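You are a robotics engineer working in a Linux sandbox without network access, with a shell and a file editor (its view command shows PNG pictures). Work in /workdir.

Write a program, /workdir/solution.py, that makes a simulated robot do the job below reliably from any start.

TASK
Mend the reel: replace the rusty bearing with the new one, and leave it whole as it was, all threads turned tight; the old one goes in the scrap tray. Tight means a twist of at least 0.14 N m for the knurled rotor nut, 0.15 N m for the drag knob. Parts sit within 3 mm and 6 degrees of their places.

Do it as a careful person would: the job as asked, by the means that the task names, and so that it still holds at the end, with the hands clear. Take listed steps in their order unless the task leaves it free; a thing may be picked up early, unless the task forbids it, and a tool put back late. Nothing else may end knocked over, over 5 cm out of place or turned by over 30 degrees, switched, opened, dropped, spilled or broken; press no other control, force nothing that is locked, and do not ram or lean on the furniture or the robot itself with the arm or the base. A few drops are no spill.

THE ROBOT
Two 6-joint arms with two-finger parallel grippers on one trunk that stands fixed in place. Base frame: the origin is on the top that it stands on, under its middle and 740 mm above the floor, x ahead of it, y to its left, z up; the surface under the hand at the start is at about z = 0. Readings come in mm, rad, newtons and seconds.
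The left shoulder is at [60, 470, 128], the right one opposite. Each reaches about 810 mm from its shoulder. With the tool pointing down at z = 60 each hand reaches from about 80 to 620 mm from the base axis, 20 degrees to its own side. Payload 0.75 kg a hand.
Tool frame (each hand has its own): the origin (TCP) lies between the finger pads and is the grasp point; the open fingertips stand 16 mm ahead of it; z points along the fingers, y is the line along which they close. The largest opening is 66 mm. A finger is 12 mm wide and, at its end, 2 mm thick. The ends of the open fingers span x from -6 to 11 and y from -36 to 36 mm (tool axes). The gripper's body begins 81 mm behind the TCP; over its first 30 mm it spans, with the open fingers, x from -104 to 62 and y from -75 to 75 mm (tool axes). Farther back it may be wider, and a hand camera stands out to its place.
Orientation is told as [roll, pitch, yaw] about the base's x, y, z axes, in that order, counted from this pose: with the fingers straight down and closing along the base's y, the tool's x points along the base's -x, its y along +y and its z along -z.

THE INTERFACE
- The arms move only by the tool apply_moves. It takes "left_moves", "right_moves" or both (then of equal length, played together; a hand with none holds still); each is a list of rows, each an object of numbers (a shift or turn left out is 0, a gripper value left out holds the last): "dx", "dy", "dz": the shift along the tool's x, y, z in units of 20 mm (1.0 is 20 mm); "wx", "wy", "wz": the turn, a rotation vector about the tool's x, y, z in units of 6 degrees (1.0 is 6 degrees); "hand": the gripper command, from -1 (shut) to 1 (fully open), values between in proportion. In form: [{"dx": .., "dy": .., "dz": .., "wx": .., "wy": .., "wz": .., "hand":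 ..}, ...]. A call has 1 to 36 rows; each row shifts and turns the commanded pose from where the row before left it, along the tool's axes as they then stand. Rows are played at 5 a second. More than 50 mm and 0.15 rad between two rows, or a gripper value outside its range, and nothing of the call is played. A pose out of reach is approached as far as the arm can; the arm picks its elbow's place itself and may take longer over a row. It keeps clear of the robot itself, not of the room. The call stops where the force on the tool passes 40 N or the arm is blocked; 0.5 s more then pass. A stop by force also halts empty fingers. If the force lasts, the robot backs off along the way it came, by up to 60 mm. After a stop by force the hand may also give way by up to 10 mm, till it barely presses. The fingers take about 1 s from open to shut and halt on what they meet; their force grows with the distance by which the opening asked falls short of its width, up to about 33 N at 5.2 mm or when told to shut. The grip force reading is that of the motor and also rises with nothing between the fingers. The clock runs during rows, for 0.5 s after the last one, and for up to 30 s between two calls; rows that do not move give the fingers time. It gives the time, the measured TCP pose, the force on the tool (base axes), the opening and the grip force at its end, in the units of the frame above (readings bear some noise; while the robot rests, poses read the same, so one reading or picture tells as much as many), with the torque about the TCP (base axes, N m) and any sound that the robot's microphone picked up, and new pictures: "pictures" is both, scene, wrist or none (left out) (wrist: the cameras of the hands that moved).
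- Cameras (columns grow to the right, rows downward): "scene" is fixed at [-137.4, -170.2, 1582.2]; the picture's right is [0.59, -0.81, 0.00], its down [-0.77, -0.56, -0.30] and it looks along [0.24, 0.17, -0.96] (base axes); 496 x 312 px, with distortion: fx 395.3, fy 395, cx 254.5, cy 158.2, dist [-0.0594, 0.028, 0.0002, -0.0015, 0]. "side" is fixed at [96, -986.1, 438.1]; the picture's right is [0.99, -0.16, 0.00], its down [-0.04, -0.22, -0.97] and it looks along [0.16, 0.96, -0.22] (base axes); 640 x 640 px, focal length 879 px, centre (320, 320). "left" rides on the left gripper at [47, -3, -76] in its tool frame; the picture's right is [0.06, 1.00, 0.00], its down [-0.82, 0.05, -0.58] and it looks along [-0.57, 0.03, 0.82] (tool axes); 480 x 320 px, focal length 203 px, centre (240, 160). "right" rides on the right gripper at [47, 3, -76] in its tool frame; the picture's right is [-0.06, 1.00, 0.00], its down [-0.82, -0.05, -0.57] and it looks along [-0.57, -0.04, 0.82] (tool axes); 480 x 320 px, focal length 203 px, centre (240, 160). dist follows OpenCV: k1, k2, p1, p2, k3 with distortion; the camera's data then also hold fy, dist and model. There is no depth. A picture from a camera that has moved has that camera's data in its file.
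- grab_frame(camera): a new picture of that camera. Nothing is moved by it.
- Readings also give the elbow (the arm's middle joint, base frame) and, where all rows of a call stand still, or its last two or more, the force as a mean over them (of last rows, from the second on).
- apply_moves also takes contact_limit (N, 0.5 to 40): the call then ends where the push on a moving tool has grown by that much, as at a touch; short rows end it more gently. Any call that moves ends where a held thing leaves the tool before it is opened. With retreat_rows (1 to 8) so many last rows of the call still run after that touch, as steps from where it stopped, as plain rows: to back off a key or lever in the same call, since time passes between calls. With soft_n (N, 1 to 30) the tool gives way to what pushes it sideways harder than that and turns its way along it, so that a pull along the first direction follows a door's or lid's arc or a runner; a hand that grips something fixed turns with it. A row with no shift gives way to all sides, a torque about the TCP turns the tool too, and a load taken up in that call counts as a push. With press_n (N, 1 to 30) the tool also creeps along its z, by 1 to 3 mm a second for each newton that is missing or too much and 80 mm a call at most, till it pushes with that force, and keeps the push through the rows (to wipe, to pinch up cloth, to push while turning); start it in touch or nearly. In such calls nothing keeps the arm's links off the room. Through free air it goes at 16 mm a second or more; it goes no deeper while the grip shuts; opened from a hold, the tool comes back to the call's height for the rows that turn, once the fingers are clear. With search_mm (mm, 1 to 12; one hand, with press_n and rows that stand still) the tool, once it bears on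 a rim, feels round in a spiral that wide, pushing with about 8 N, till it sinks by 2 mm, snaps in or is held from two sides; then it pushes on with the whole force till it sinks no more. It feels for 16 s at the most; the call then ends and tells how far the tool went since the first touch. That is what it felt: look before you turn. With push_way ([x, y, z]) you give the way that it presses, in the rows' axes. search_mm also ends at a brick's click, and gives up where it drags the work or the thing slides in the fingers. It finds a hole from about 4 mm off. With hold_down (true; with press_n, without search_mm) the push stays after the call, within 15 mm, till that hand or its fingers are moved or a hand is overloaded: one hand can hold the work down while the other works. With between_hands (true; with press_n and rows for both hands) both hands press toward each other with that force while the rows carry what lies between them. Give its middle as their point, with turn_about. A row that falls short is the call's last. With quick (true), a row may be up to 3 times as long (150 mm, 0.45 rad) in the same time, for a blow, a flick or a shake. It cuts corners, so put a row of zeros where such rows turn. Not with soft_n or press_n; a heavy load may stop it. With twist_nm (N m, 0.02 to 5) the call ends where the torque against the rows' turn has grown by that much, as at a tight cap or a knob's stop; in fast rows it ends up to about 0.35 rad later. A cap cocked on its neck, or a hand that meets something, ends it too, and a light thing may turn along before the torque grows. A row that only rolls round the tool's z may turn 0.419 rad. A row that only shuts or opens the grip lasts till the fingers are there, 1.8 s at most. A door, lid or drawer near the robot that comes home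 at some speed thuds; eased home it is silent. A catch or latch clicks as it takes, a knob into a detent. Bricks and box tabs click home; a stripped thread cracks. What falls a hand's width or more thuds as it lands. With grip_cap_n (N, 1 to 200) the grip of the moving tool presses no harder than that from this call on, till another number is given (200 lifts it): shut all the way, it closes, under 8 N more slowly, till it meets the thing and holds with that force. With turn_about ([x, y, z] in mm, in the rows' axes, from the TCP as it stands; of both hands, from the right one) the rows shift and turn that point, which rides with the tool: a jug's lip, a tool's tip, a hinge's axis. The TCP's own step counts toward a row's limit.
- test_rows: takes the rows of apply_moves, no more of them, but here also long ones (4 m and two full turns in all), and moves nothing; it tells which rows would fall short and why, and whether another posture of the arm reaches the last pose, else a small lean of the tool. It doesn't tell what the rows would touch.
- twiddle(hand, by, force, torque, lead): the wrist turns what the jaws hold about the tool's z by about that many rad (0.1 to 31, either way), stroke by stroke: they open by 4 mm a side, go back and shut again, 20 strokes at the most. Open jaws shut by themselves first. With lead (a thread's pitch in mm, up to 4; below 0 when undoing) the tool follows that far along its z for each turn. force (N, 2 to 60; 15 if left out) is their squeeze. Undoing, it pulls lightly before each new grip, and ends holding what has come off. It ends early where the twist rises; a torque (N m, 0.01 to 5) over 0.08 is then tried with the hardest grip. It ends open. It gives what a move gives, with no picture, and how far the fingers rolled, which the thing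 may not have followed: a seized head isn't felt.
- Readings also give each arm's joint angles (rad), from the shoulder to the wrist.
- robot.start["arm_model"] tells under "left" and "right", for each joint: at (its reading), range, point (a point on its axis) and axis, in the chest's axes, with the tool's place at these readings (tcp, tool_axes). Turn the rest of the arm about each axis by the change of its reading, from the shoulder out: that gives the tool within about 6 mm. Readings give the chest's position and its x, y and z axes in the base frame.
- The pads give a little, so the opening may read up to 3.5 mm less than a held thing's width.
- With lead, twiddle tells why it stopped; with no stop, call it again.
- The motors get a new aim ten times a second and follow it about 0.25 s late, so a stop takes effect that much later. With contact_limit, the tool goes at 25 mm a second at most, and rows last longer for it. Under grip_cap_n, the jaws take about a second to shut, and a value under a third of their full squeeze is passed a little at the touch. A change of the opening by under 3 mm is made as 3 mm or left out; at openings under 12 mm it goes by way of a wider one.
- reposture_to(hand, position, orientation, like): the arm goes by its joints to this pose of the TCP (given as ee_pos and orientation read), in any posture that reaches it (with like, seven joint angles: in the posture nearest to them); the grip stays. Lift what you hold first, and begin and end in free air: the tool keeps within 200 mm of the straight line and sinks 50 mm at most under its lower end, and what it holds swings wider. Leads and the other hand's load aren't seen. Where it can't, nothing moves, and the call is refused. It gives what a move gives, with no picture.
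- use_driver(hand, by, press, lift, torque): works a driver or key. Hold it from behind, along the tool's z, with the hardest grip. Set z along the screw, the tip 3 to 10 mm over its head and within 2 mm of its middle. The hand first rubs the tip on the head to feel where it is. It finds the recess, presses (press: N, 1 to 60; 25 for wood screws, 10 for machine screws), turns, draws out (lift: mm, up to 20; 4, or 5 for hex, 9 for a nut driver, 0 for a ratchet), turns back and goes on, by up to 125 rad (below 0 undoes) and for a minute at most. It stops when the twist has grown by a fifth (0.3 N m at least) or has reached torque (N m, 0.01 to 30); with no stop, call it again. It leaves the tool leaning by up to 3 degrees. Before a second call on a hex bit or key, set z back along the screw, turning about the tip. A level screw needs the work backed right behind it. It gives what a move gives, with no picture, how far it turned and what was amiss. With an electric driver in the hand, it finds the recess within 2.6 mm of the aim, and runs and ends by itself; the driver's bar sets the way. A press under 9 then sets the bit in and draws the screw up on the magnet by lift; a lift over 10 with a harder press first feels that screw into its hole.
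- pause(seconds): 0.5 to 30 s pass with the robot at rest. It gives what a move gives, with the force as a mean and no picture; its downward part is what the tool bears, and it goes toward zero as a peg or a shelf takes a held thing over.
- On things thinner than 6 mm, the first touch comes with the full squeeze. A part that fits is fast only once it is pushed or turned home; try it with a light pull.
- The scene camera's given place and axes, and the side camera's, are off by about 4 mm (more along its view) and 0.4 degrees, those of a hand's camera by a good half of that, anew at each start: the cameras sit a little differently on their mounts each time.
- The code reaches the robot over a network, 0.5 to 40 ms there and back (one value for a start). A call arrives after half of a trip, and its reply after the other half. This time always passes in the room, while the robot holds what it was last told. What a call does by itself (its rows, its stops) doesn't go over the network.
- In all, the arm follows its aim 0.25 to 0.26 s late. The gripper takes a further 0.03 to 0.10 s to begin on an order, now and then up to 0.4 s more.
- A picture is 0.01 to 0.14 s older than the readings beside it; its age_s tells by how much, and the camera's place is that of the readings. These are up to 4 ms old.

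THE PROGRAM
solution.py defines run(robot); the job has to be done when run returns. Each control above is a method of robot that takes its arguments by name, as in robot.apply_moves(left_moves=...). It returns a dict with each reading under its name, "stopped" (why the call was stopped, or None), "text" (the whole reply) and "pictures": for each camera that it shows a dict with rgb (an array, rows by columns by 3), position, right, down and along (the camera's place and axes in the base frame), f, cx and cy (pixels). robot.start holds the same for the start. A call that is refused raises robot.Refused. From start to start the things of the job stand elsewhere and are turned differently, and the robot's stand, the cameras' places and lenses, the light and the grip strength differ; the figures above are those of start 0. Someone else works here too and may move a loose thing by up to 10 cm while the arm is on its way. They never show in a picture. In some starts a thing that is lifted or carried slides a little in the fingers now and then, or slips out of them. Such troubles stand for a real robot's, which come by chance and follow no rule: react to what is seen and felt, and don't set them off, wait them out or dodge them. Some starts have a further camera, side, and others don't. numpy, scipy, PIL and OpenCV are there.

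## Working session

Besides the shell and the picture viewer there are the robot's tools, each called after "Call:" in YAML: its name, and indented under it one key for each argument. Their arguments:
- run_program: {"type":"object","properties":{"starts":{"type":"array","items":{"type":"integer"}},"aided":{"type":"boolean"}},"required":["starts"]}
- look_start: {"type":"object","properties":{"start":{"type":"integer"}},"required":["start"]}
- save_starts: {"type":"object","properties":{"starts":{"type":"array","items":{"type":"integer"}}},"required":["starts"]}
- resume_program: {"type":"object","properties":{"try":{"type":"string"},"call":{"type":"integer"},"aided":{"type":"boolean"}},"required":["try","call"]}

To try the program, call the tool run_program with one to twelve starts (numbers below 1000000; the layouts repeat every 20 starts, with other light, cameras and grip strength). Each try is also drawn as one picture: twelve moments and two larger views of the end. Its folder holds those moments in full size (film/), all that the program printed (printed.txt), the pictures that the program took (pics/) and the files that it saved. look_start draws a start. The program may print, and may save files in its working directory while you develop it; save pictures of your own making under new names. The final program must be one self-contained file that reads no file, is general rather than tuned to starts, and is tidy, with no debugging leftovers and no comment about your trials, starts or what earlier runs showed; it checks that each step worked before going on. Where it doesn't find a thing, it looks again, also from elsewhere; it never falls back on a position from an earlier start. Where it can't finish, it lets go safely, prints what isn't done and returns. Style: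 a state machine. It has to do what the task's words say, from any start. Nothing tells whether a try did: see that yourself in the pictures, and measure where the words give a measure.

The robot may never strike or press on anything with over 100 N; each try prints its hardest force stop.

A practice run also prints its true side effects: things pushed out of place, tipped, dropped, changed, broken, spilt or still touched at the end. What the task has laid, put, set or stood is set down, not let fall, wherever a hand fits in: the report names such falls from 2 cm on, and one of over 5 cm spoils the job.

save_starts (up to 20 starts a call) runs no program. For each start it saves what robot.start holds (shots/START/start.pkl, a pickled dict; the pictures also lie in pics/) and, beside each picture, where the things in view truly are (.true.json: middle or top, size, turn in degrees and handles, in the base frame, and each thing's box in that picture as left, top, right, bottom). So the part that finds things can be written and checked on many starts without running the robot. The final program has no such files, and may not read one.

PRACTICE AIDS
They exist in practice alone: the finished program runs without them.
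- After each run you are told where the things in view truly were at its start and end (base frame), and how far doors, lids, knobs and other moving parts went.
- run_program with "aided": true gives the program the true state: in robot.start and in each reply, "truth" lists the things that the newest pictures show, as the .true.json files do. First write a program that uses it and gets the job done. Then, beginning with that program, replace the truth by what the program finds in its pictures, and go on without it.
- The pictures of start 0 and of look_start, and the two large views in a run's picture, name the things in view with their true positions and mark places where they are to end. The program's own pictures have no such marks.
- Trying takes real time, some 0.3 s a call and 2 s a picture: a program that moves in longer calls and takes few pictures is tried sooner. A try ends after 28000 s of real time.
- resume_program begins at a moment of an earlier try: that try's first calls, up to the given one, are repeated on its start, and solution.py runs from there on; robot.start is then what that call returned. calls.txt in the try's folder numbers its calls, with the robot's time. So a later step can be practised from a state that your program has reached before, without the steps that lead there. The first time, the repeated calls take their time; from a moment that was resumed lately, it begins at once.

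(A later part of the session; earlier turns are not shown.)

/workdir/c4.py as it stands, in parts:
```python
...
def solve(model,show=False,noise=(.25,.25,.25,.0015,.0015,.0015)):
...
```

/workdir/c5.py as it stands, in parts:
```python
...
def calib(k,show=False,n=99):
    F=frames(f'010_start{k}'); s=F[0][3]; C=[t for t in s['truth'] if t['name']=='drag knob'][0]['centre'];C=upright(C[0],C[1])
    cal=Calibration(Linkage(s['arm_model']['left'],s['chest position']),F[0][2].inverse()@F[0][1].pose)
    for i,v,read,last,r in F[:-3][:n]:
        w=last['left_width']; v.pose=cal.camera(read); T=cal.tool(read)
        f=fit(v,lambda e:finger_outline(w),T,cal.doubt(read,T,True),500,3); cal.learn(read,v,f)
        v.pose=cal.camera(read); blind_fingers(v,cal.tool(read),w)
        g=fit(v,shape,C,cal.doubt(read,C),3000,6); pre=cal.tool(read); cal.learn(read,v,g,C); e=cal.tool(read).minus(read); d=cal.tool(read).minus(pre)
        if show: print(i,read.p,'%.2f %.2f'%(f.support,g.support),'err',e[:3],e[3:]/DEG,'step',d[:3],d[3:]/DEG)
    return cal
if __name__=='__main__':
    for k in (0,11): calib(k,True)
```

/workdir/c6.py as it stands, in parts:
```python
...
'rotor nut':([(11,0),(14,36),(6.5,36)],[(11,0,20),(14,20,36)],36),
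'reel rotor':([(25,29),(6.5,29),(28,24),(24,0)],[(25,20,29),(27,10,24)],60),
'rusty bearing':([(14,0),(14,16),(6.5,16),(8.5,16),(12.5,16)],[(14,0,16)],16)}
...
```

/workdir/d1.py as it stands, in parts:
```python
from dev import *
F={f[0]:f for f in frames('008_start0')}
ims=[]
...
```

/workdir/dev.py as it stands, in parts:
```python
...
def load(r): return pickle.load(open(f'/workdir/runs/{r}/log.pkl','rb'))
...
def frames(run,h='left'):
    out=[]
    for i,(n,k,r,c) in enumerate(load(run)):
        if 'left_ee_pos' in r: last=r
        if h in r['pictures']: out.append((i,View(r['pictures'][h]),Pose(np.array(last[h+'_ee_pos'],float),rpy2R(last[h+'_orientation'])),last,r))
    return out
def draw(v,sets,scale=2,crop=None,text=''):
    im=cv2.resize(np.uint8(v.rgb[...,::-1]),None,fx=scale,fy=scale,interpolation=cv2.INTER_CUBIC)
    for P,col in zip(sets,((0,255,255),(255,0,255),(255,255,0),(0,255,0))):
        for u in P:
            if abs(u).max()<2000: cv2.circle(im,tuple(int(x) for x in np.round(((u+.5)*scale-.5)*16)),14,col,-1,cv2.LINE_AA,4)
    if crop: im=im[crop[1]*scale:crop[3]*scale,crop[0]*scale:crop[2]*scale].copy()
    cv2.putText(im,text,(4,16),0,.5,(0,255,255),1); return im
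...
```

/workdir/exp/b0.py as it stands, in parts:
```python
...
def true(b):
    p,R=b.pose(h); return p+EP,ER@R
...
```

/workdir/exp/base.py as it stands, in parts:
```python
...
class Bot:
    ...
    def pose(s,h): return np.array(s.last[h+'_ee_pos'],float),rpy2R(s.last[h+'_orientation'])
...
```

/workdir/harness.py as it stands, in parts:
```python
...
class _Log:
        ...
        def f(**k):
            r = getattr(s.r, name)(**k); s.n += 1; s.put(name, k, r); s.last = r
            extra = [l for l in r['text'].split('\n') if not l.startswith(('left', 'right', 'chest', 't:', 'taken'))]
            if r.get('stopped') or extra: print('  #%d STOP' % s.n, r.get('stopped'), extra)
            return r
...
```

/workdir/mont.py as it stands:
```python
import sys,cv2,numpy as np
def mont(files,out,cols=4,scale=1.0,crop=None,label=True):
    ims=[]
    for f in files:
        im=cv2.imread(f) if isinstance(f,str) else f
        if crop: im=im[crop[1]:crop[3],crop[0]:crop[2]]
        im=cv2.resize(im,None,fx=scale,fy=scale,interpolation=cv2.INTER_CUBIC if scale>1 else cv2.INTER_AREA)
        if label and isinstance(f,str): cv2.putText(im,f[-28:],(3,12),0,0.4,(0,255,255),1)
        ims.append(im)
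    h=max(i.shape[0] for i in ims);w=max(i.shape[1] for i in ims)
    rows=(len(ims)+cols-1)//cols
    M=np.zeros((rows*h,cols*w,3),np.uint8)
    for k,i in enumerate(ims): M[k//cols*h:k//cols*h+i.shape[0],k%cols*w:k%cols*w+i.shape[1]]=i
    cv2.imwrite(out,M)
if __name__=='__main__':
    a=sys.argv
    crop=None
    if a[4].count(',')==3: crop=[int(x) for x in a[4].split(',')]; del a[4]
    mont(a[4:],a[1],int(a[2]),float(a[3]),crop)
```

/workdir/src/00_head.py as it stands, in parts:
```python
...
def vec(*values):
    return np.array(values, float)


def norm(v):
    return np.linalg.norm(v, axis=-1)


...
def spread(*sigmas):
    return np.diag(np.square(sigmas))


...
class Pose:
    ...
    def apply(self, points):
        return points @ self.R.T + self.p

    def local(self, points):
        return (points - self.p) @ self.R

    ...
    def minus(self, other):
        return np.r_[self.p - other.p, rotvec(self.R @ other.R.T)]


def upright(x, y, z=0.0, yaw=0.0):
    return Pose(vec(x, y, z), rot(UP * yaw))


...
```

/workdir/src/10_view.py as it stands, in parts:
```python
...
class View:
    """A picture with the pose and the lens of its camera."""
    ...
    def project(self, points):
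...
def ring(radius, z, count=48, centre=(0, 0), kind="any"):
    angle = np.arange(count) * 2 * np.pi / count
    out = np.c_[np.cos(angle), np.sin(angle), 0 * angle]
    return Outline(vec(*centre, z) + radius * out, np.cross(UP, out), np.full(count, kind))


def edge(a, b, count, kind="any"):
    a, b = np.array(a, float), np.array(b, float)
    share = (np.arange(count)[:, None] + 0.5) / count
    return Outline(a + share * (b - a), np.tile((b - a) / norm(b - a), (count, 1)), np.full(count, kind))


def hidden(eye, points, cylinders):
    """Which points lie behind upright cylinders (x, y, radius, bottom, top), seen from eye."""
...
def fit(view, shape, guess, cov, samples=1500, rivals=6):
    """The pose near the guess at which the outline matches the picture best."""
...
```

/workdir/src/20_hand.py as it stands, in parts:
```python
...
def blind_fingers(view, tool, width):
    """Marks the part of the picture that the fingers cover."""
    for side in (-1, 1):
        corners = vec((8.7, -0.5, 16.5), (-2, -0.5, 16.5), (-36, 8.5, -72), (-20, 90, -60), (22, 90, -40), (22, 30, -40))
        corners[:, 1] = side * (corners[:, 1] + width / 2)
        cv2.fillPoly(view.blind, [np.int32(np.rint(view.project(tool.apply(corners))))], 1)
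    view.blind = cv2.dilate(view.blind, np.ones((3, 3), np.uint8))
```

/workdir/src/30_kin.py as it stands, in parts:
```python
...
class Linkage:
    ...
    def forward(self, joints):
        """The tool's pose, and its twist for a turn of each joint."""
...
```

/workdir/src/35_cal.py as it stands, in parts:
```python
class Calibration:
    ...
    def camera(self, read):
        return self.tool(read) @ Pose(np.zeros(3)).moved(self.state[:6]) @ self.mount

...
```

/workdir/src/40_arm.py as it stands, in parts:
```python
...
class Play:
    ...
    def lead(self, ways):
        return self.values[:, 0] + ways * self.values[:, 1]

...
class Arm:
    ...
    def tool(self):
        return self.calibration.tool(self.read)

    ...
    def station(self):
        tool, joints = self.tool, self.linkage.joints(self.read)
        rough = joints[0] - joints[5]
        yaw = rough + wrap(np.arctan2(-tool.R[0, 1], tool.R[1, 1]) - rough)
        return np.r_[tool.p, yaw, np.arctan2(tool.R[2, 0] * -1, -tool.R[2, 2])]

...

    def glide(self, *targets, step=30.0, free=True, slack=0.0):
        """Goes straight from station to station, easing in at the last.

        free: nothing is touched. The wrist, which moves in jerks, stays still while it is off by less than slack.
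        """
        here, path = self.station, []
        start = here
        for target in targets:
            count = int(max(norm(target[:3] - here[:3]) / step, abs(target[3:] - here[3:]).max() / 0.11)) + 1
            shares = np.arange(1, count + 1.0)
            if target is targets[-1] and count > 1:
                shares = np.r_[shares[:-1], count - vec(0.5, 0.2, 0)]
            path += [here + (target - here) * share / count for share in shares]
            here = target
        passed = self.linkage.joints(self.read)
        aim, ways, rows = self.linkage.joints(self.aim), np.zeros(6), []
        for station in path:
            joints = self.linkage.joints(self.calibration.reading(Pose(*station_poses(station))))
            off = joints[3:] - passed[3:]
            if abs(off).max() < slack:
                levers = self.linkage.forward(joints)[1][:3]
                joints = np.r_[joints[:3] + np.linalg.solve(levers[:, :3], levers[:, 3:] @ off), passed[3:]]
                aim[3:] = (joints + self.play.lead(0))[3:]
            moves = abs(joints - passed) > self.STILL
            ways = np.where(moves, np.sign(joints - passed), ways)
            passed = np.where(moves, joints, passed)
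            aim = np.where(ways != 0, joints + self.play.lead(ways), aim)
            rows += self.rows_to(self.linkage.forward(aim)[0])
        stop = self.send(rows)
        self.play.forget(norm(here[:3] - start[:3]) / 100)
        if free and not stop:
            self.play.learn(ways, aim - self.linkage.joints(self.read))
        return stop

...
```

View /workdir/v/a.jpg

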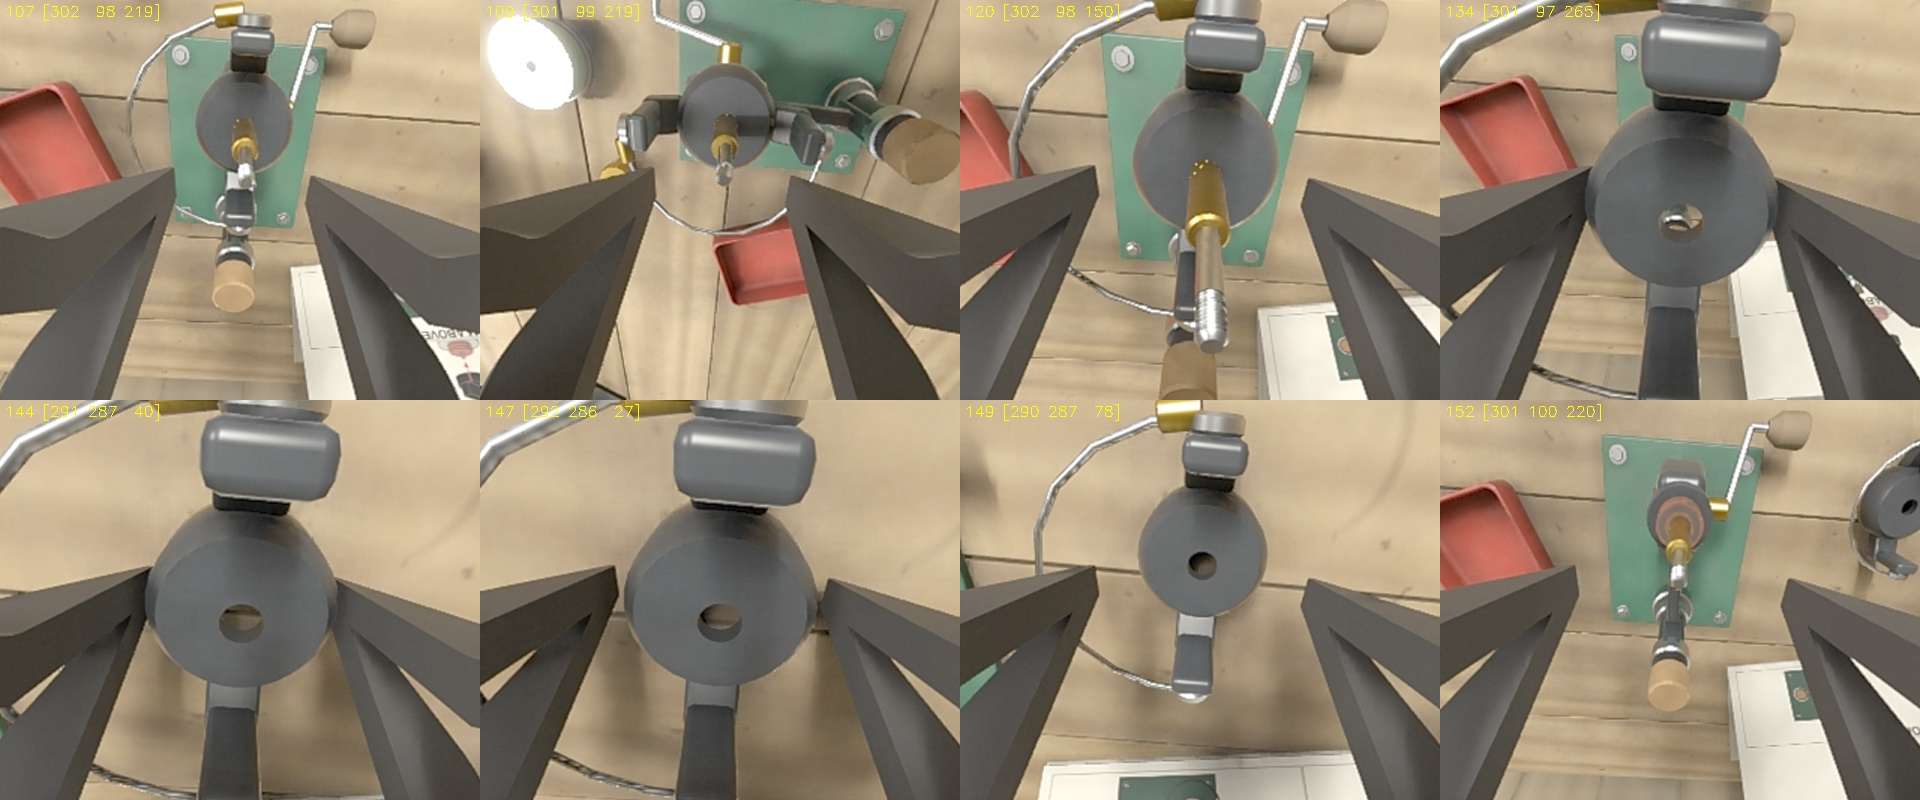

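```bash
cd /workdir; cat > c7.py <<'E'
from c5 import *
cal=calib(0)
F={f[0]:f for f in frames('008_start0')}
D=[]
for i in (107,109,120,134,147,149):
    _,v,read,last,r=F[i]; t=[t for t in r['truth'] if t['name']=='reel rotor'][0]; v.pose=cal.camera(read); blind_fingers(v,cal.tool(read),last['left_width'])
    a=np.radians(t['yaw']); c=np.array(t['centre'])-[0,0,30]-16*vec(np.cos(a),np.sin(a),0); g=upright(*c,a+np.pi/2)
    o=ring(23.5,29.5)+ring(6.17,29.5,20)+ring(27.6,24.3)
    D.append((v,fit(v,lambda e:o,g,spread(1,1,.6,.02,.02,1e-4),500,3).pose)); print(t['yaw'],t['tilt'],D[-1][1].minus(g))
def tri(pts):
    A=np.zeros((3,3));b=np.zeros(3)
    for k,u in pts:
        v,g=D[k]; d=np.r_[(np.array(u)/1.5+[80,0]-v.centre)/v.focal,1]@v.pose.R.T@g.R; d/=norm(d); M=np.eye(3)-np.outer(d,d); A+=M; b+=M@g.local(v.pose.p)
    return np.linalg.solve(A,b)
def model():
    o=None
    for s in (-1,1):
        for y in (-1,1):
            e=edge((s*34,y*8,58.5),(s*42,y*8,58.5),4)+edge((s*28,y*7,20),(s*34,y*7,20),3)+edge((s*34,y*8,25),(s*34,y*8,55),6)
            o=e if o is None else o+e
        o=o+edge((s*34,-7,59),(s*34,7,59),5)+edge((s*42,-7,59),(s*42,7,59),5)
    a=np.linspace(0,np.pi,20)
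    return o,np.c_[48*np.cos(a),-66*np.sin(a),0*a+50]
if __name__=='__main__':
    o,b=model()
    ims=[]
    for v,g in D:
        v.rgb=255*(v.rgb/255)**.6
        ims.append(draw(v,[v.project(g.apply(o.points)),v.project(g.apply(b))],2,(70,0,380,290)))
    mont(ims,'v/a.jpg',3)
E
python c7.py
```

```text
-90.0 0 [ 0.07  0.33 -0.17  0.   -0.   -0.  ]
-90.0 0 [ 0.34  0.65 -0.15  0.    0.   -0.  ]
-90.0 0 [-0.12 -0.19 -0.11 -0.    0.   -0.  ]
-91.0 0 [-0.54  0.08 -0.67  0.    0.    0.  ]
-90.0 0 [ 0.73 -1.03 -0.13 -0.   -0.01  0.  ]
-90.0 0 [ 0.52  0.3   0.06 -0.   -0.01  0.  ]
```

View /workdir/v/a.jpg

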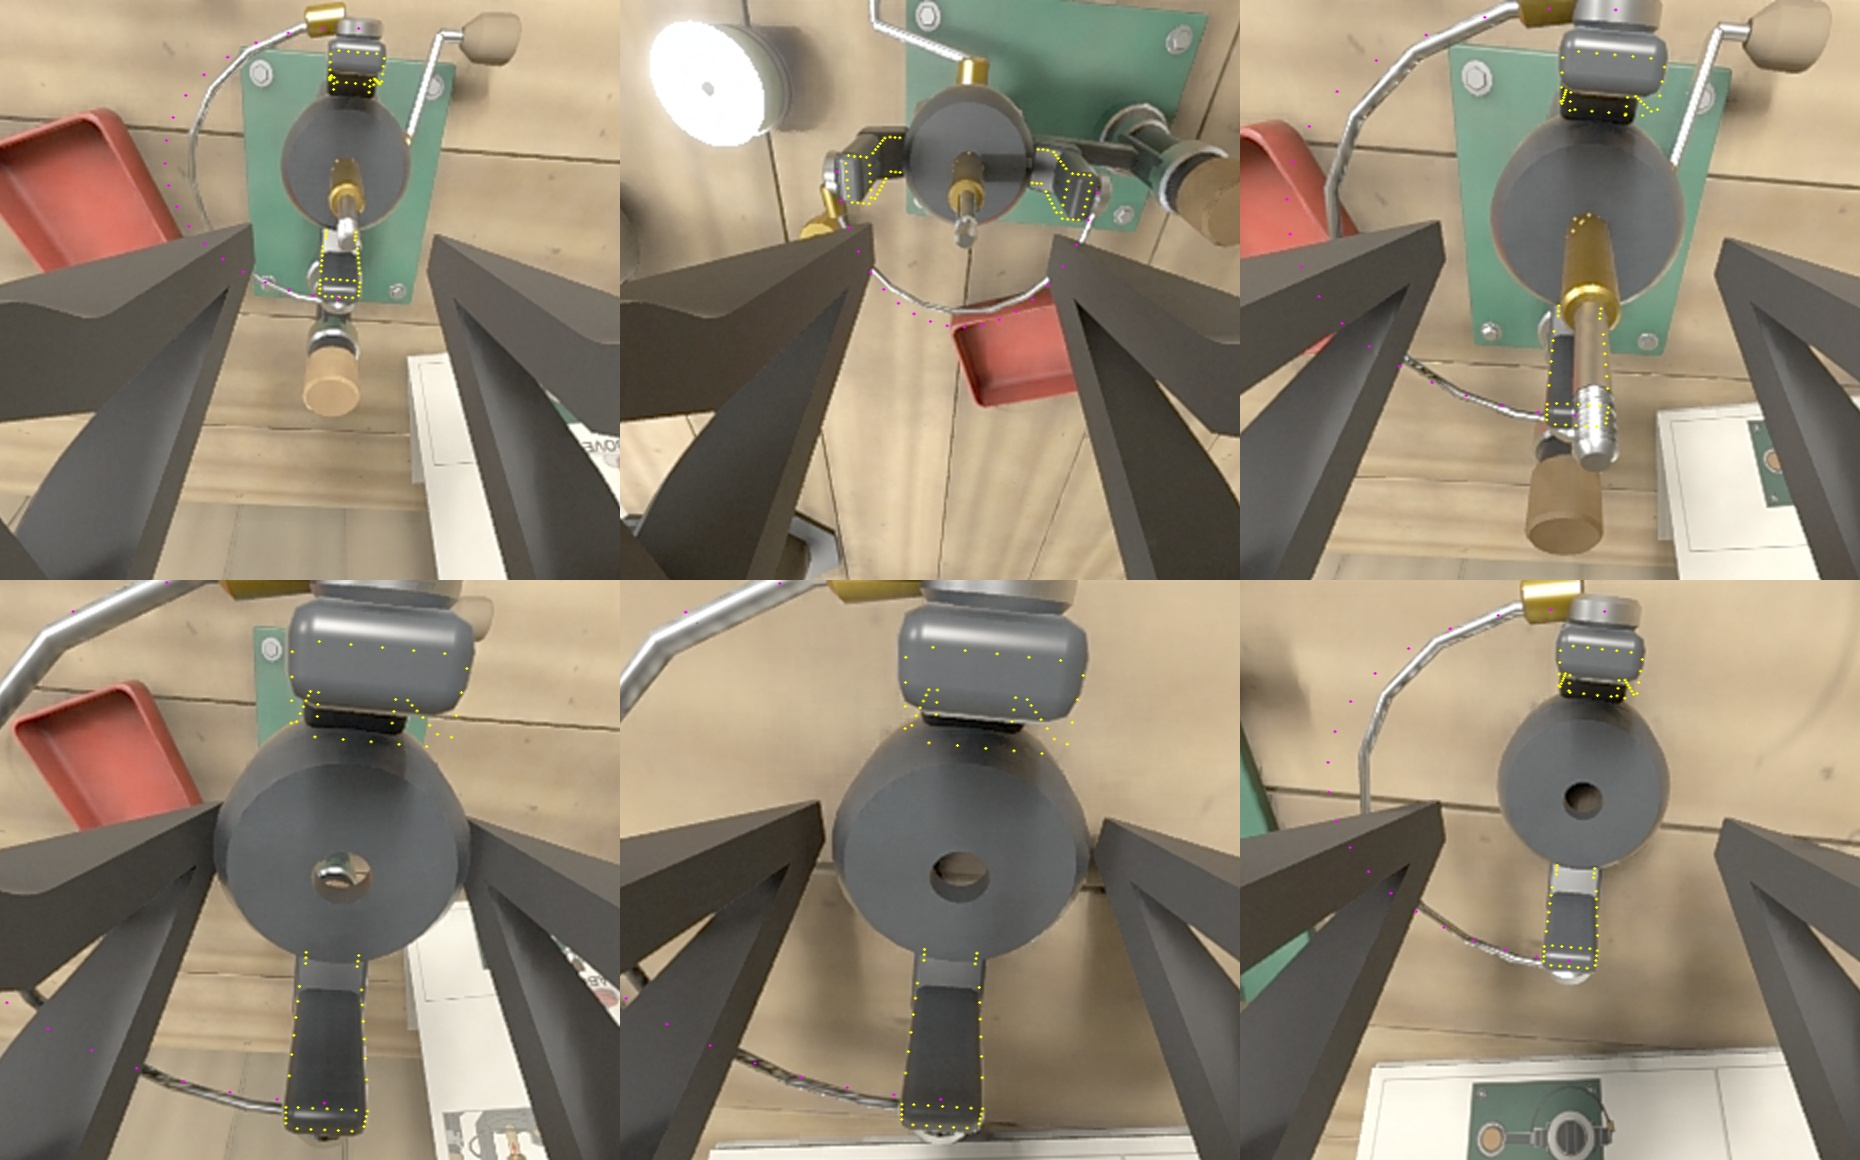

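```bash
cd /workdir; cat exp/e7.py; cat exp/b2.py | head -70; grep -v '^ ' runs/008_start0/printed.txt | head -40; python - <<'E'
import json,glob
for k in range(20):
    T={}
    for f in glob.glob(f'/workdir/shots/{k}/pics/*.true.json'):
        for t in json.load(open(f))['things']: T[t['name']]=t
    print(k,[(n[:6],[int(x) for x in t['centre'][:2]],int(t['yaw'])) for n,t in sorted(T.items()) if 'centre' in t and n not in('reel rotor','drag pack','loaded spool')])
E
```

```text
def main(b):
    b.cmd=pickle.load(open('/workdir/runs/007_start0/log.pkl','rb'))[150][3]
    a=A(b); a.grip(40)
    unscrew(a,157,40,'nut rotor')
    park(a,(200,30),38,-70,42,'nut')
    look(a,220,'rotor')
    a.to(C+[0,0,220],0); a.grip(66); a.to(C+[0,0,150],0,step=10); tr(b,'rotor'); a.to(C+[0,0,118],0,step=5); tr(b,'rotor',('left','side')); a.grip(0,grip_cap_n=25); tr(b,'rotor')
    a.to(C+[0,0,150],0,step=4); tr(b,'rotor bearing',('left','side'))
    park(a,(330,-200+0),27,0,66,'rotor') if 0 else park(a,(290,290),27,0,66,'rotor')
    look(a,220,'bearing')
    a.to(C+[-60,0,150],0); tr(b,'bearing')
    a.to(C+[-60,0,220],0,n=1)
def unscrew(a,z,w,name):
    b=a.b
    for i in range(16):
        a.to(C+[0,0,z+i*.85],-200,step=10)
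        a.grip(0,False,grip_cap_n=20)
        a.roll(np.radians(300))
        z0=a.true()[0][2]
        a.line(a.true()[0]+[0,0,5],100); a.st('pull'); tr(b,name,())
        if a.true()[0][2]>z0+3 and b.last['left_ft_force'][2]>-8: break
        a.line(a.true()[0]+[0,0,-1],100)
        a.grip(w,False); a.roll(np.radians(-300))
def park(a,xy,z,yaw,w,name,top=265):
    b=a.b
    a.to(C+[0,0,top],a.yaw(),step=5); tr(b,name,('left','side'))
    a.to(C+[0,0,top],yaw); tr(b,name)
    a.to([*xy,top],yaw,n=1); a.to([*xy,z+15],yaw); tr(b,name)
    a.to([*xy,z-1],yaw,step=4,n=1); a.st('down'); tr(b,name,())
    a.grip(w); tr(b,name); a.to([*xy,z+50],yaw,n=1); tr(b,name); a.to([*xy,top],yaw,n=1)
def look(a,z,name):
    for y in (0,-90,-180):
        a.to(C+[0,0,z],y,n=1); tr(a.b,name if y==0 else '')
    a.b.pic('side')
1 grip [299.4  99.7 220.2] yaw 179.8 [-2  7 -9  0  3 -1] F [-2.0, 3.8, -1.7] Tz -0.03 w 39.7 0.0  
2 to [300. 100. 157.] -200 [-0.3  0.1 -0.9] F [0.7, -0.9, 2.2] w 39.7
5 pull [299.5 101.2 156.2] yaw 100.2 [ -2 -27 -17   0   9  -1] F [0.0, 1.5, -16.9] Tz -0.04 w 26.5 19.8  
11 to [300.  100.  157.8] -200 [-0.4  0.8  0.3] [-0.4  0.6  0.5] [-0.4  0.5  0.6] F [-2.3, 3.9, -2.0] w 40.3
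14 pull [299.6 100.8 159.4] yaw 99.9 [ -3 -29 -18   5  12   3] F [0.4, 0.3, -15.3] Tz -0.02 w 26.5 19.4  
20 to [300.  100.  158.7] -200 [-1.1  1.3  0.7] [-1.   1.1  0.7] [-1.   1.   0.8] F [-2.6, 4.3, -1.3] w 40.3
23 pull [299.7 101.2 159.9] yaw 100.1 [ -4 -30 -19   6  12  -1] F [0.4, -0.6, -16.2] Tz -0.06 w 26.5 18.7  
28 to [300.  100.  159.6] -200 [-0.6  0.5 -0.1] [-0.6  0.3 -0.2] F [-0.9, 1.7, -0.7] w 40.3
31 pull [299.6 100.7 160. ] yaw 99.8 [ -3 -27 -22   5  17   4] F [1.3, -1.4, -15.7] Tz -0.03 w 26.2 19.1  
37 to [300.  100.  160.4] -200 [-1.   0.9  0.8] [-0.8  0.7  0.8] [-0.7  0.6  0.9] F [-2.9, 4.5, -1.5] w 40.3
40 pull [299.7 100.6 161.5] yaw 99.9 [ -2 -28 -21   0  16   2] F [1.1, -3.1, -15.8] Tz -0.01 w 26.2 18.9  
46 to [300.  100.  161.2] -200 [-1.1  1.1  0.8] [-0.9  0.4  1.3] [-0.9  0.1  0.9] F [-1.6, 1.2, 0.9] w 40.3
49 pull [299.7 101.  163.1] yaw 100.2 [ -1 -27 -20   1  14   0] F [-0.1, -0.3, -15.8] Tz -0.03 w 26.5 19.2  
55 to [300.  100.  162.1] -200 [-0.8  1.1  0.4] [-0.7  0.9  0.4] [-0.6  0.8  0.6] F [-3.6, 5.4, -2.5] w 40.3
58 pull [299.7 100.8 163.2] yaw 100.2 [ -2 -28 -20   3  15  -2] F [2.1, -1.7, -13.3] Tz -0.05 w 26.5 18.2  
64 to [300.  100.  162.9] -200 [-1.2  1.   0.8] [-1.2  0.9  0.8] [-1.2  0.7  0.9] F [-4.3, 3.2, -1.9] w 40.3
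67 pull [300.1 100.7 165.2] yaw 100.0 [ -3   8 -20   5  14   0] F [-2.8, 5.0, -2.3] Tz -0.03 w 26.2 18.8  
73 to [300.  100.  163.8] -200 [-1.8 -0.2 -2.1] [-1.8 -0.6 -0.9] [-1.7 -0.7 -0.7] F [-3.3, 5.0, -2.2] w 40.3
76 pull [299.3 100.9 166. ] yaw 100.2 [ -3 -29 -10   2   2  -1] F [0.0, 0.9, -3.6] Tz 0.01 w 26.5 18.8  
82 to [300.  100.  164.7] -200 [-2.3  0.1  0.8] [-2.2 -0.1  0.8] [-2.1 -0.2  0.8] F [-2.8, 5.9, -2.2] w 40.3
85 pull [299.3 101.6 168.2] yaw 100.0 [  0 -22 -20   0  11   3] F [2.7, -0.6, -3.0] Tz -0.03 w 26.2 18.9  
88 to [300. 100. 265.] 99.98902553212918 [-1.2 -1.  -0.7] [-1.2 -1.  -0.5] [-1.1 -1.  -0.4] F [-3.4, 5.4, -3.3] w 26.2
93 to [300. 100. 265.] -70 [-0.6  0.7 -0.3] [-0.6  0.6 -0.3] [-0.5  0.5 -0.4] F [-3.3, 5.4, -3.8] w 26.2
95 to [200.  30. 265.] -70 [ 0.5 -1.3 -1. ] F [-3.1, 8.3, -5.5] w 26.2
98 to [200.  30.  53.] -70 [ 1.6 -3.7 11.7] [ 1.8 -4.  11.7] [ 1.8 -4.  11.7] F [-2.1, -2.2, 19.2] w 26.2
100 to [200.  30.  37.] -70 [ 3.8 -7.5 27.3] F [-4.3, 2.8, 34.2] w 26.2
100 down [203.8  22.5  64.3] yaw -69.2 [ -9  55  24  27  -9 -33] F [-4.3, 2.8, 34.2] Tz 0.5 w 26.2 19.5  
101 grip [203.8  22.6  64.3] yaw -69.2 [ -9  55  23  27  -9 -33] F [-4.7, 4.4, 32.7] Tz 0.45 w 42.2 0.0  
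103 to [200.  30.  88.] -70 [-0.3 -0.3 -2.9] F [-1.1, 0.3, -3.5] w 42.2
105 to [200.  30. 265.] -70 [-0.7 -1.   0.4] F [-2.4, 7.3, -4.5] w 42.2
106 to [300. 100. 220.] 0 [-0.1 -0.5 -1.5] F [4.5, -6.6, 1.8] w 42.2
108 to [300. 100. 220.] -90 [-1.2  0.3 -1.9] F [2.5, -3.1, 0.4] w 42.2
110 to [300. 100. 220.] -180 [-1.1 -0.8  1.3] F [1.6, -0.4, 0.2] w 42.2
115 to [300. 100. 220.] 0 [-1.5 -1.  -1.9] [-0.8 -0.3  0.9] [-0.3 -1.  -1.4] F [4.7, -6.6, 3.1] w 42.2
116 grip [299.7  99.2 218.7] yaw 0.3 [ -3 -23   1  -1   3  -4] F [2.0, -4.0, 1.5] Tz 0.01 w 65.9 0.1  
119 to [300. 100. 150.] 0 [-0.2 -1.   0.5] [-0.2 -1.   0.1] [-0.1 -0.7 -0.3] F [0.3, -1.1, 2.0] w 65.9
121 to [300. 100. 118.] 0 [-0.4 -0.1  0.1] F [0.4, -1.6, 2.5] w 65.9
124 grip [299.5 100.2 116.4] yaw 0.0 [-3  8  0  0  2 -6] F [-0.8, 0.8, 7.4] Tz 0.04 w 55.4 23.1  
128 to [300. 100. 150.] 0 [-0.6  0.4 -4. ] [-0.6  0.4 -3.5] [-0.6  0.2 -3.4] F [-0.5, 1.7, -4.2] w 55.4
133 to [300. 100. 265.] 0.08155556740870466 [-0.9 -1.4 -1.6] [-0.8 -1.2 -1.2] [-0.6 -1.  -1. ] F [2.2, -2.9, -0.6] w 55.4
0 [('drag k', [300, 100], -90), ('new be', [173, -117], -44), ('scrap ', [369, -74], 19)]
1 [('drag k', [200, 100], -90), ('leafle', [369, 416], -74), ('new be', [157, -1], 50)]
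2 [('drag k', [250, 150], -90), ('leafle', [468, 448], -77), ('new be', [269, -193], -108)]
3 [('drag k', [200, 100], -90), ('leafle', [464, 304], -85), ('new be', [92, -132], -61), ('scrap ', [222, -184], -90)]
4 [('drag k', [150, 100], -90), ('leafle', [313, 376], -93), ('new be', [193, 7], 31)]
5 [('drag k', [250, 100], -90), ('leafle', [415, 388], -111), ('new be', [123, -35], 79), ('scrap ', [293, -236], 4)]
6 [('drag k', [250, 150], -90), ('leafle', [509, 440], -99), ('new be', [271, 23], -140)]
7 [('drag k', [200, 50], -90), ('leafle', [508, 264], -95), ('new be', [212, -61], 147)]
8 [('drag k', [300, 100], -90), ('new be', [168, -3], 152)]
9 [('drag k', [300, 100], -90), ('new be', [182, -80], -145)]
10 [('drag k', [300, 100], -90), ('leafle', [535, 411], -82), ('new be', [239, -15], 28)]
11 [('drag k', [300, 100], -90), ('new be', [276, 21], 148), ('scrap ', [192, -187], -104)]
12 [('drag k', [250, 150], -90), ('new be', [296, -81], -92), ('scrap ', [215, -202], 48)]
13 [('drag k', [300, 50], -90), ('new be', [290, -113], -60), ('scrap ', [160, -13], 48)]
14 [('drag k', [250, 150], -90), ('leafle', [506, 398], -82), ('new be', [320, 48], 175)]
15 [('drag k', [200, 50], -90), ('leafle', [461, 274], -98), ('new be', [149, -161], 110), ('scrap ', [262, -155], -106)]
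16 [('drag k', [250, 50], -90), ('leafle', [508, 271], -73), ('new be', [196, 23], 100), ('scrap ', [333, -106], 37)]
17 [('drag k', [200, 100], -90), ('leafle', [341, 388], -86), ('new be', [314, -1], -157)]
18 [('drag k', [200, 150], -90), ('leafle', [367, 513], -94), ('new be', [112, -101], 161), ('scrap ', [289, -225], -81)]
19 [('drag k', [250, 150], -90), ('leafle', [487, 546], -108), ('new be', [313, 233], -160)]
```

```bash
cd /workdir; python - <<'E'
import re
s=open('src/40_arm.py').read()
s=s.replace('''    def glide(self, *targets, step=30.0, free=True, slack=0.0):
        """Goes straight from station to station, easing in at the last.

        free: nothing is touched. The wrist, which moves in jerks, stays still while it is off by less than slack.
        """
''','''    def glide(self, *targets, step=30.0, trust=8.0):
        """Goes straight from station to station, easing in at the last.

        A miss of less than trust is put down to friction and learnt from; a larger one to a touch.
        """
''')
s=s.replace('''            off = joints[3:] - passed[3:]
            if abs(off).max() < slack:
                levers = self.linkage.forward(joints)[1][:3]
                joints = np.r_[joints[:3] + np.linalg.solve(levers[:, :3], levers[:, 3:] @ off), passed[3:]]
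                aim[3:] = (joints + self.play.lead(0))[3:]
''','')
s=s.replace("        if free and not stop:\n","        if not stop and norm(self.station[:3] - here[:3]) < trust:\n")
open('src/40_arm.py','w').write(s)
E
cat > src/50_things.py <<'E'


# ---------------------------------------------------------------- the things of the job

@dataclass
class Solid:
    """A rounded box that stands on the table; its two x faces may slope inward."""
    pose: Pose
    x: tuple = (0, 0)
    y: tuple = (0, 0)
    radius: float = 0.0
    top: float = 0.0
    slopes: tuple = (0, 0)

    def distance(self, points):
        x, y, z = np.moveaxis(self.pose.local(points), -1, 0)
        level = np.clip(z, 0, self.top)
        dx = np.maximum(self.x[0] + self.slopes[0] * level - x, x - self.x[1] + self.slopes[1] * level)
        dy = np.maximum(self.y[0] - y, y - self.y[1])
        flat = np.hypot(np.maximum(dx, 0), np.maximum(dy, 0)) + np.minimum(np.maximum(dx, dy), 0) - self.radius
        over = z - self.top
        return np.hypot(np.maximum(flat, 0), np.maximum(over, 0)) + np.minimum(np.maximum(flat, over), 0)

    def corners(self):
        rim = ring(self.radius, 0, 12).points
        return self.pose.apply(np.vstack([rim + corner for corner in itertools.product(self.x, self.y, (0, self.top))]))


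@dataclass(eq=False)
class Part:
    """A round part that rides on the reel's shaft. Its heights count from its foot."""
    name: str
    seat: float             # the height of its foot when it is home
    height: float
    width: float            # where the fingers take it
    grip: float             # the TCP's height then
    rings: tuple            # radius and height of each round edge
    body: tuple             # radius, bottom and top of each cylinder that hides edges
    turns: float = 0.0      # the length of its thread, in turns
    tight: float = 0.0      # the twist that counts as tight
    pose: Pose = None
    place: str = "shaft"    # or "hand", "table", "tray"

    def outline(self, eye):
        edges = [ring(radius, z, 48 if radius > 10 else 16) for radius, z in self.rings]
        outline = sum(edges[1:], edges[0])
        return outline[~hidden(eye, outline.points, self.cylinders())]

    def cylinders(self, foot=(0, 0, 0)):
        return [(foot[0], foot[1], radius - 0.3, foot[2] + bottom, foot[2] + top - 0.3)
                for radius, bottom, top in self.body]

    def solids(self, pose):
        return [Solid(pose, radius=self.width / 2, top=self.height)]


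class Rotor(Part):
    """A cup with two arms along its x and the bail between them, toward its -y."""

    def outline(self, eye):
        outline = super().outline(eye)
        for x, y in itertools.product((-1, 1), (-8.3, 8.3)):
            outline = outline + edge((x * 35, y, 58), (x * 42, y, 58), 4)
            if x * eye[0] < 20:
                outline = outline + edge((x * 34, y, 26), (x * 34, y, 56), 10)
        return outline

    def solids(self, pose):
        return [Solid(pose, (0, 0), (-10, 0), 48, self.height)]


def reel_parts():
    """The parts on the shaft from the bottom up, and the new bearing."""
    bearing = (95, 16, 27.5, 23.5, ((13.9, 0.2), (13.7, 15.6), (6.25, 16), (8.36, 16)), ((14, 0, 16),))
    stack = [
        Part("rusty bearing", *bearing),
        Rotor("rotor", 90, 60, 56, 28, ((23.5, 29.5), (6.17, 29.5), (27.6, 24.3)), ((25, 20, 29), (27, 10, 24))),
        Part("rotor nut", 119, 36, 27, 39, ((10.85, 0.4), (13.1, 36), (6.16, 35.9)), ((11, 0, 20), (13.4, 20, 36)),
             turns=7, tight=0.14),
        Part("spool", 126, 46, 57.5, 44, ((28.65, 0.6), (28.85, 45.5), (3.43, 46)), ((28.8, 0, 45),)),
        Part("drag pack", 172, 12, 31.5, 19.5, ((15.75, 0.8), (15.45, 12), (3.45, 12)), ((15.8, 0, 12),)),
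        Part("drag knob", 184, 28, 39, 18, ((19.55, 0.6), (18.4, 12.8)), ((19, 0, 13),), turns=6, tight=0.15)]
    return stack, Part("new bearing", *bearing, place="table")


PLATE_X, PLATE_Y = (-39.1, 129.6), (-64.3, 64.3)
CORK = vec(99.8, 0, 148)
SLEEVE_TOP, SHAFT_TOP = 158.0, 194.0
TRAY_FLOOR = 4.0


def rectangle(x, y):
    return [(x[0], y[0]), (x[1], y[0]), (x[1], y[1]), (x[0], y[1])]


def stand_outline(eye):
    """The green plate with its screws and the rod's cork end, about the foot of the reel's axis."""
    outline = ring(13.8, CORK[2], 32, CORK[:2])
    corners = rectangle(PLATE_X, PLATE_Y)
    facing = (eye[1] < PLATE_Y[0], eye[0] > PLATE_X[1], eye[1] > PLATE_Y[1], eye[0] < PLATE_X[0])
    for a, b, near in zip(corners, corners[1:] + corners[:1], facing):
        z = 2.2 if near else 6.7
        outline = outline + edge((*a, z), (*b, z), 30, "green")
    for screw in rectangle((-26.6, 117.1), (-51.9, 51.9)):
        outline = outline + ring(6.95, 7.9, 10, screw)
    return outline


def stand_solids(reel):
    """Plate, gear housing, sleeve, shaft, rod and crank."""
    return [Solid(reel, PLATE_X, PLATE_Y, 0, 10), Solid(reel, radius=30, top=95),
            Solid(reel, radius=6, top=SLEEVE_TOP), Solid(reel, radius=3, top=SHAFT_TOP),
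            Solid(reel, (0, 100), (0, 0), 8, 80), Solid(reel, (100, 100), (0, 0), 16, CORK[2]),
            Solid(reel, (-60, 0), (35, 55), 6, 60), Solid(reel, (-62, -62), (60, 80), 14, 60)]


def tray_outline(eye):
    corners = rectangle((-60, 60), (-50, 50))
    facing = (eye[1] < -50, eye[0] > 60, eye[1] > 50, eye[0] < -60)
    edges = []
    for a, b, near in zip(corners, corners[1:] + corners[:1], facing):
        z = 1 if near else 29
        edges.append(edge((*a, z), (*b, z), 24, "red")[3:-3])
    return sum(edges[1:], edges[0])


def tray_solids(tray):
    return [Solid(tray, (a[0], b[0]), (a[1], b[1]), 3, 30)
            for a, b in itertools.combinations(sorted(rectangle((-58, 58), (-48, 48))), 2) if a[0] == b[0] or a[1] == b[1]]
E
cat > src/55_spot.py <<'E'


# ---------------------------------------------------------------- finding things from afar by their colour

def colour_masks(view):
    """Where the picture is green, red, blue, white, dark and of the table's wood."""
    image = cv2.GaussianBlur(view.rgb, (0, 0), 0.6) + 4
    red, green, blue = np.moveaxis(image, -1, 0)
    wood = np.median(view.read(image.reshape(*view.blind.shape, 3)[..., 0], view.project(grid((100, 400), (-300, 300), 20))))
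    return None


def grid(x, y, step, z=0.0):
    """Points that fill a rectangle, edges included, at most a step apart."""
    xs, ys = (np.linspace(low, high, int(np.ceil((high - low) / step)) + 1) for low, high in (x, y))
    return np.array([(a, b, z) for a in xs for b in ys])
E
cat > d2.py <<'E'
from dev import *
import json
ims=[]
for k in range(20):
    s=pickle.load(open(f'shots/{k}/start.pkl','rb')); v=View(s['pictures']['scene']); T={}
    for f in glob.glob(f'/workdir/shots/{k}/pics/*.true.json'):
        for t in json.load(open(f))['things']: T[t['name']]=t
    u=np.int32(v.project(grid((100,400),(-300,300),20))); w=np.median(v.rgb[u[:,1],u[:,0]],0)
    c=np.array(T['drag knob']['centre'])*[1,1,0]
    u=np.int32(v.project(c+grid((0,120),(-60,60),10,6))); P=v.rgb[u[:,1],u[:,0]]; P=P[np.argsort(P[:,0]-P[:,1])[:40]]
    b=v.project(np.array(T['new bearing']['centre'])+[0,0,8]); u=np.int32(np.rint(b)); B=v.rgb[u[1]-9:u[1]+10,u[0]-9:u[0]+10].reshape(-1,3); B=B[np.argsort(B[:,0]-B[:,2])[:10]]
    A=v.rgb.reshape(-1,3); R=A[np.argsort(A[:,1]*2-A[:,0])[:300]]; W=A[np.argsort(-A[:,2])[1000:2000]]
    print(k,w,'plate',np.int32(np.median(P,0)),'blue',np.int32(B.mean(0)),'red',np.int32(R.mean(0)),'white',np.int32(W.mean(0)),T.get('leaflet',{}).get('size'),np.int32(v.pose.p))
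    ims.append(cv2.resize(np.uint8(v.rgb[u[1]-20:u[1]+20,u[0]-20:u[0]+20,::-1]),None,fx=6,fy=6,interpolation=cv2.INTER_NEAREST))
mont(ims,'v/a.jpg',7); print(list(T))
E
python d2.py
```

```text
0 [153. 121.  86.] plate [56 84 62] blue [77 77 94] red [136  47  36] white [213 200 179] None [-137 -170 1582]
1 [147. 109.  75.] plate [59 88 63] blue [66 69 89] red [157  52  39] white [250 232 203] [420.0, 193.0, 265.0] [-167  -73 1210]
2 [116.   83.   55.5] plate [47 68 47] blue [52 53 71] red [129  41  30] white [195 169 145] [420.0, 193.0, 265.0] [-236  106 1222]
3 [150. 110.  75.] plate [67 94 68] blue [ 88  86 106] red [173  62  47] white [254 235 204] [420.0, 193.0, 265.0] [ -84   -7 1232]
4 [130.  98.  68.] plate [54 83 60] blue [59 63 76] red [151  50  38] white [237 222 197] [420.0, 193.0, 265.0] [-245  -76 1202]
5 [149. 110.  72.] plate [54 76 53] blue [58 53 60] red [158  53  37] white [223 199 165] [420.0, 193.0, 265.0] [-247  397 1562]
6 [161. 119.  78.] plate [67 98 67] blue [73 72 87] red [171  55  38] white [239 216 182] [420.0, 193.0, 265.0] [-176  118 1252]
7 [123.  98.  67.] plate [47 70 52] blue [58 63 81] red [119  44  33] white [209 202 175] [420.0, 193.0, 265.0] [   9   94 1223]
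8 [153. 115.  83.] plate [58 88 66] blue [67 62 69] red [135  50  40] white [226 206 186] None [  67 -228 1298]
9 [151. 115.  79.] plate [55 83 61] blue [82 82 99] red [147  48  35] white [219 198 172] None [ -21 -114 1308]
10 [153.5 116.   80. ] plate [58 85 61] blue [61 63 81] red [158  54  41] white [228 208 181] [420.0, 193.0, 265.0] [ -82  291 1235]
11 [140. 103.  68.] plate [53 75 52] blue [58 60 68] red [150  49  34] white [204 182 153] None [-247   42 1261]
12 [127.  87.  56.] plate [50 69 46] blue [51 45 50] red [142  43  29] white [208 176 143] None [-212  146 1600]
13 [151. 112.  73.] plate [49 71 48] blue [79 79 93] red [131  41  27] white [203 179 149] None [ -88  -98 1286]
14 [137. 101.  67.] plate [57 82 58] blue [55 56 69] red [141  45  32] white [209 188 162] [420.0, 193.0, 265.0] [-250  120 1560]
15 [140.  110.5  82. ] plate [54 83 67] blue [ 83  93 130] red [138  46  38] white [222 212 200] [420.0, 193.0, 265.0] [-100  212 1113]
16 [146. 107.  72.] plate [46 70 49] blue [56 63 81] red [154  48  34] white [218 196 169] [420.0, 193.0, 265.0] [-150 -184 1127]
17 [141.  109.5  77. ] plate [54 86 65] blue [64 67 85] red [156  56  44] white [240 232 212] [420.0, 193.0, 265.0] [ -16 -186 1217]
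18 [131.  96.  67.] plate [56 81 59] blue [79 75 90] red [149  52  40] white [199 176 153] [420.0, 193.0, 265.0] [ -23 -211 1282]
19 [154.  116.5  79. ] plate [60 88 61] blue [74 76 92] red [144  44  31] white [227 204 173] [420.0, 193.0, 265.0] [ -86  339 1305]
['new bearing', 'reel rotor', 'loaded spool', 'drag pack', 'drag knob', 'scrap tray inside', 'leaflet']
```

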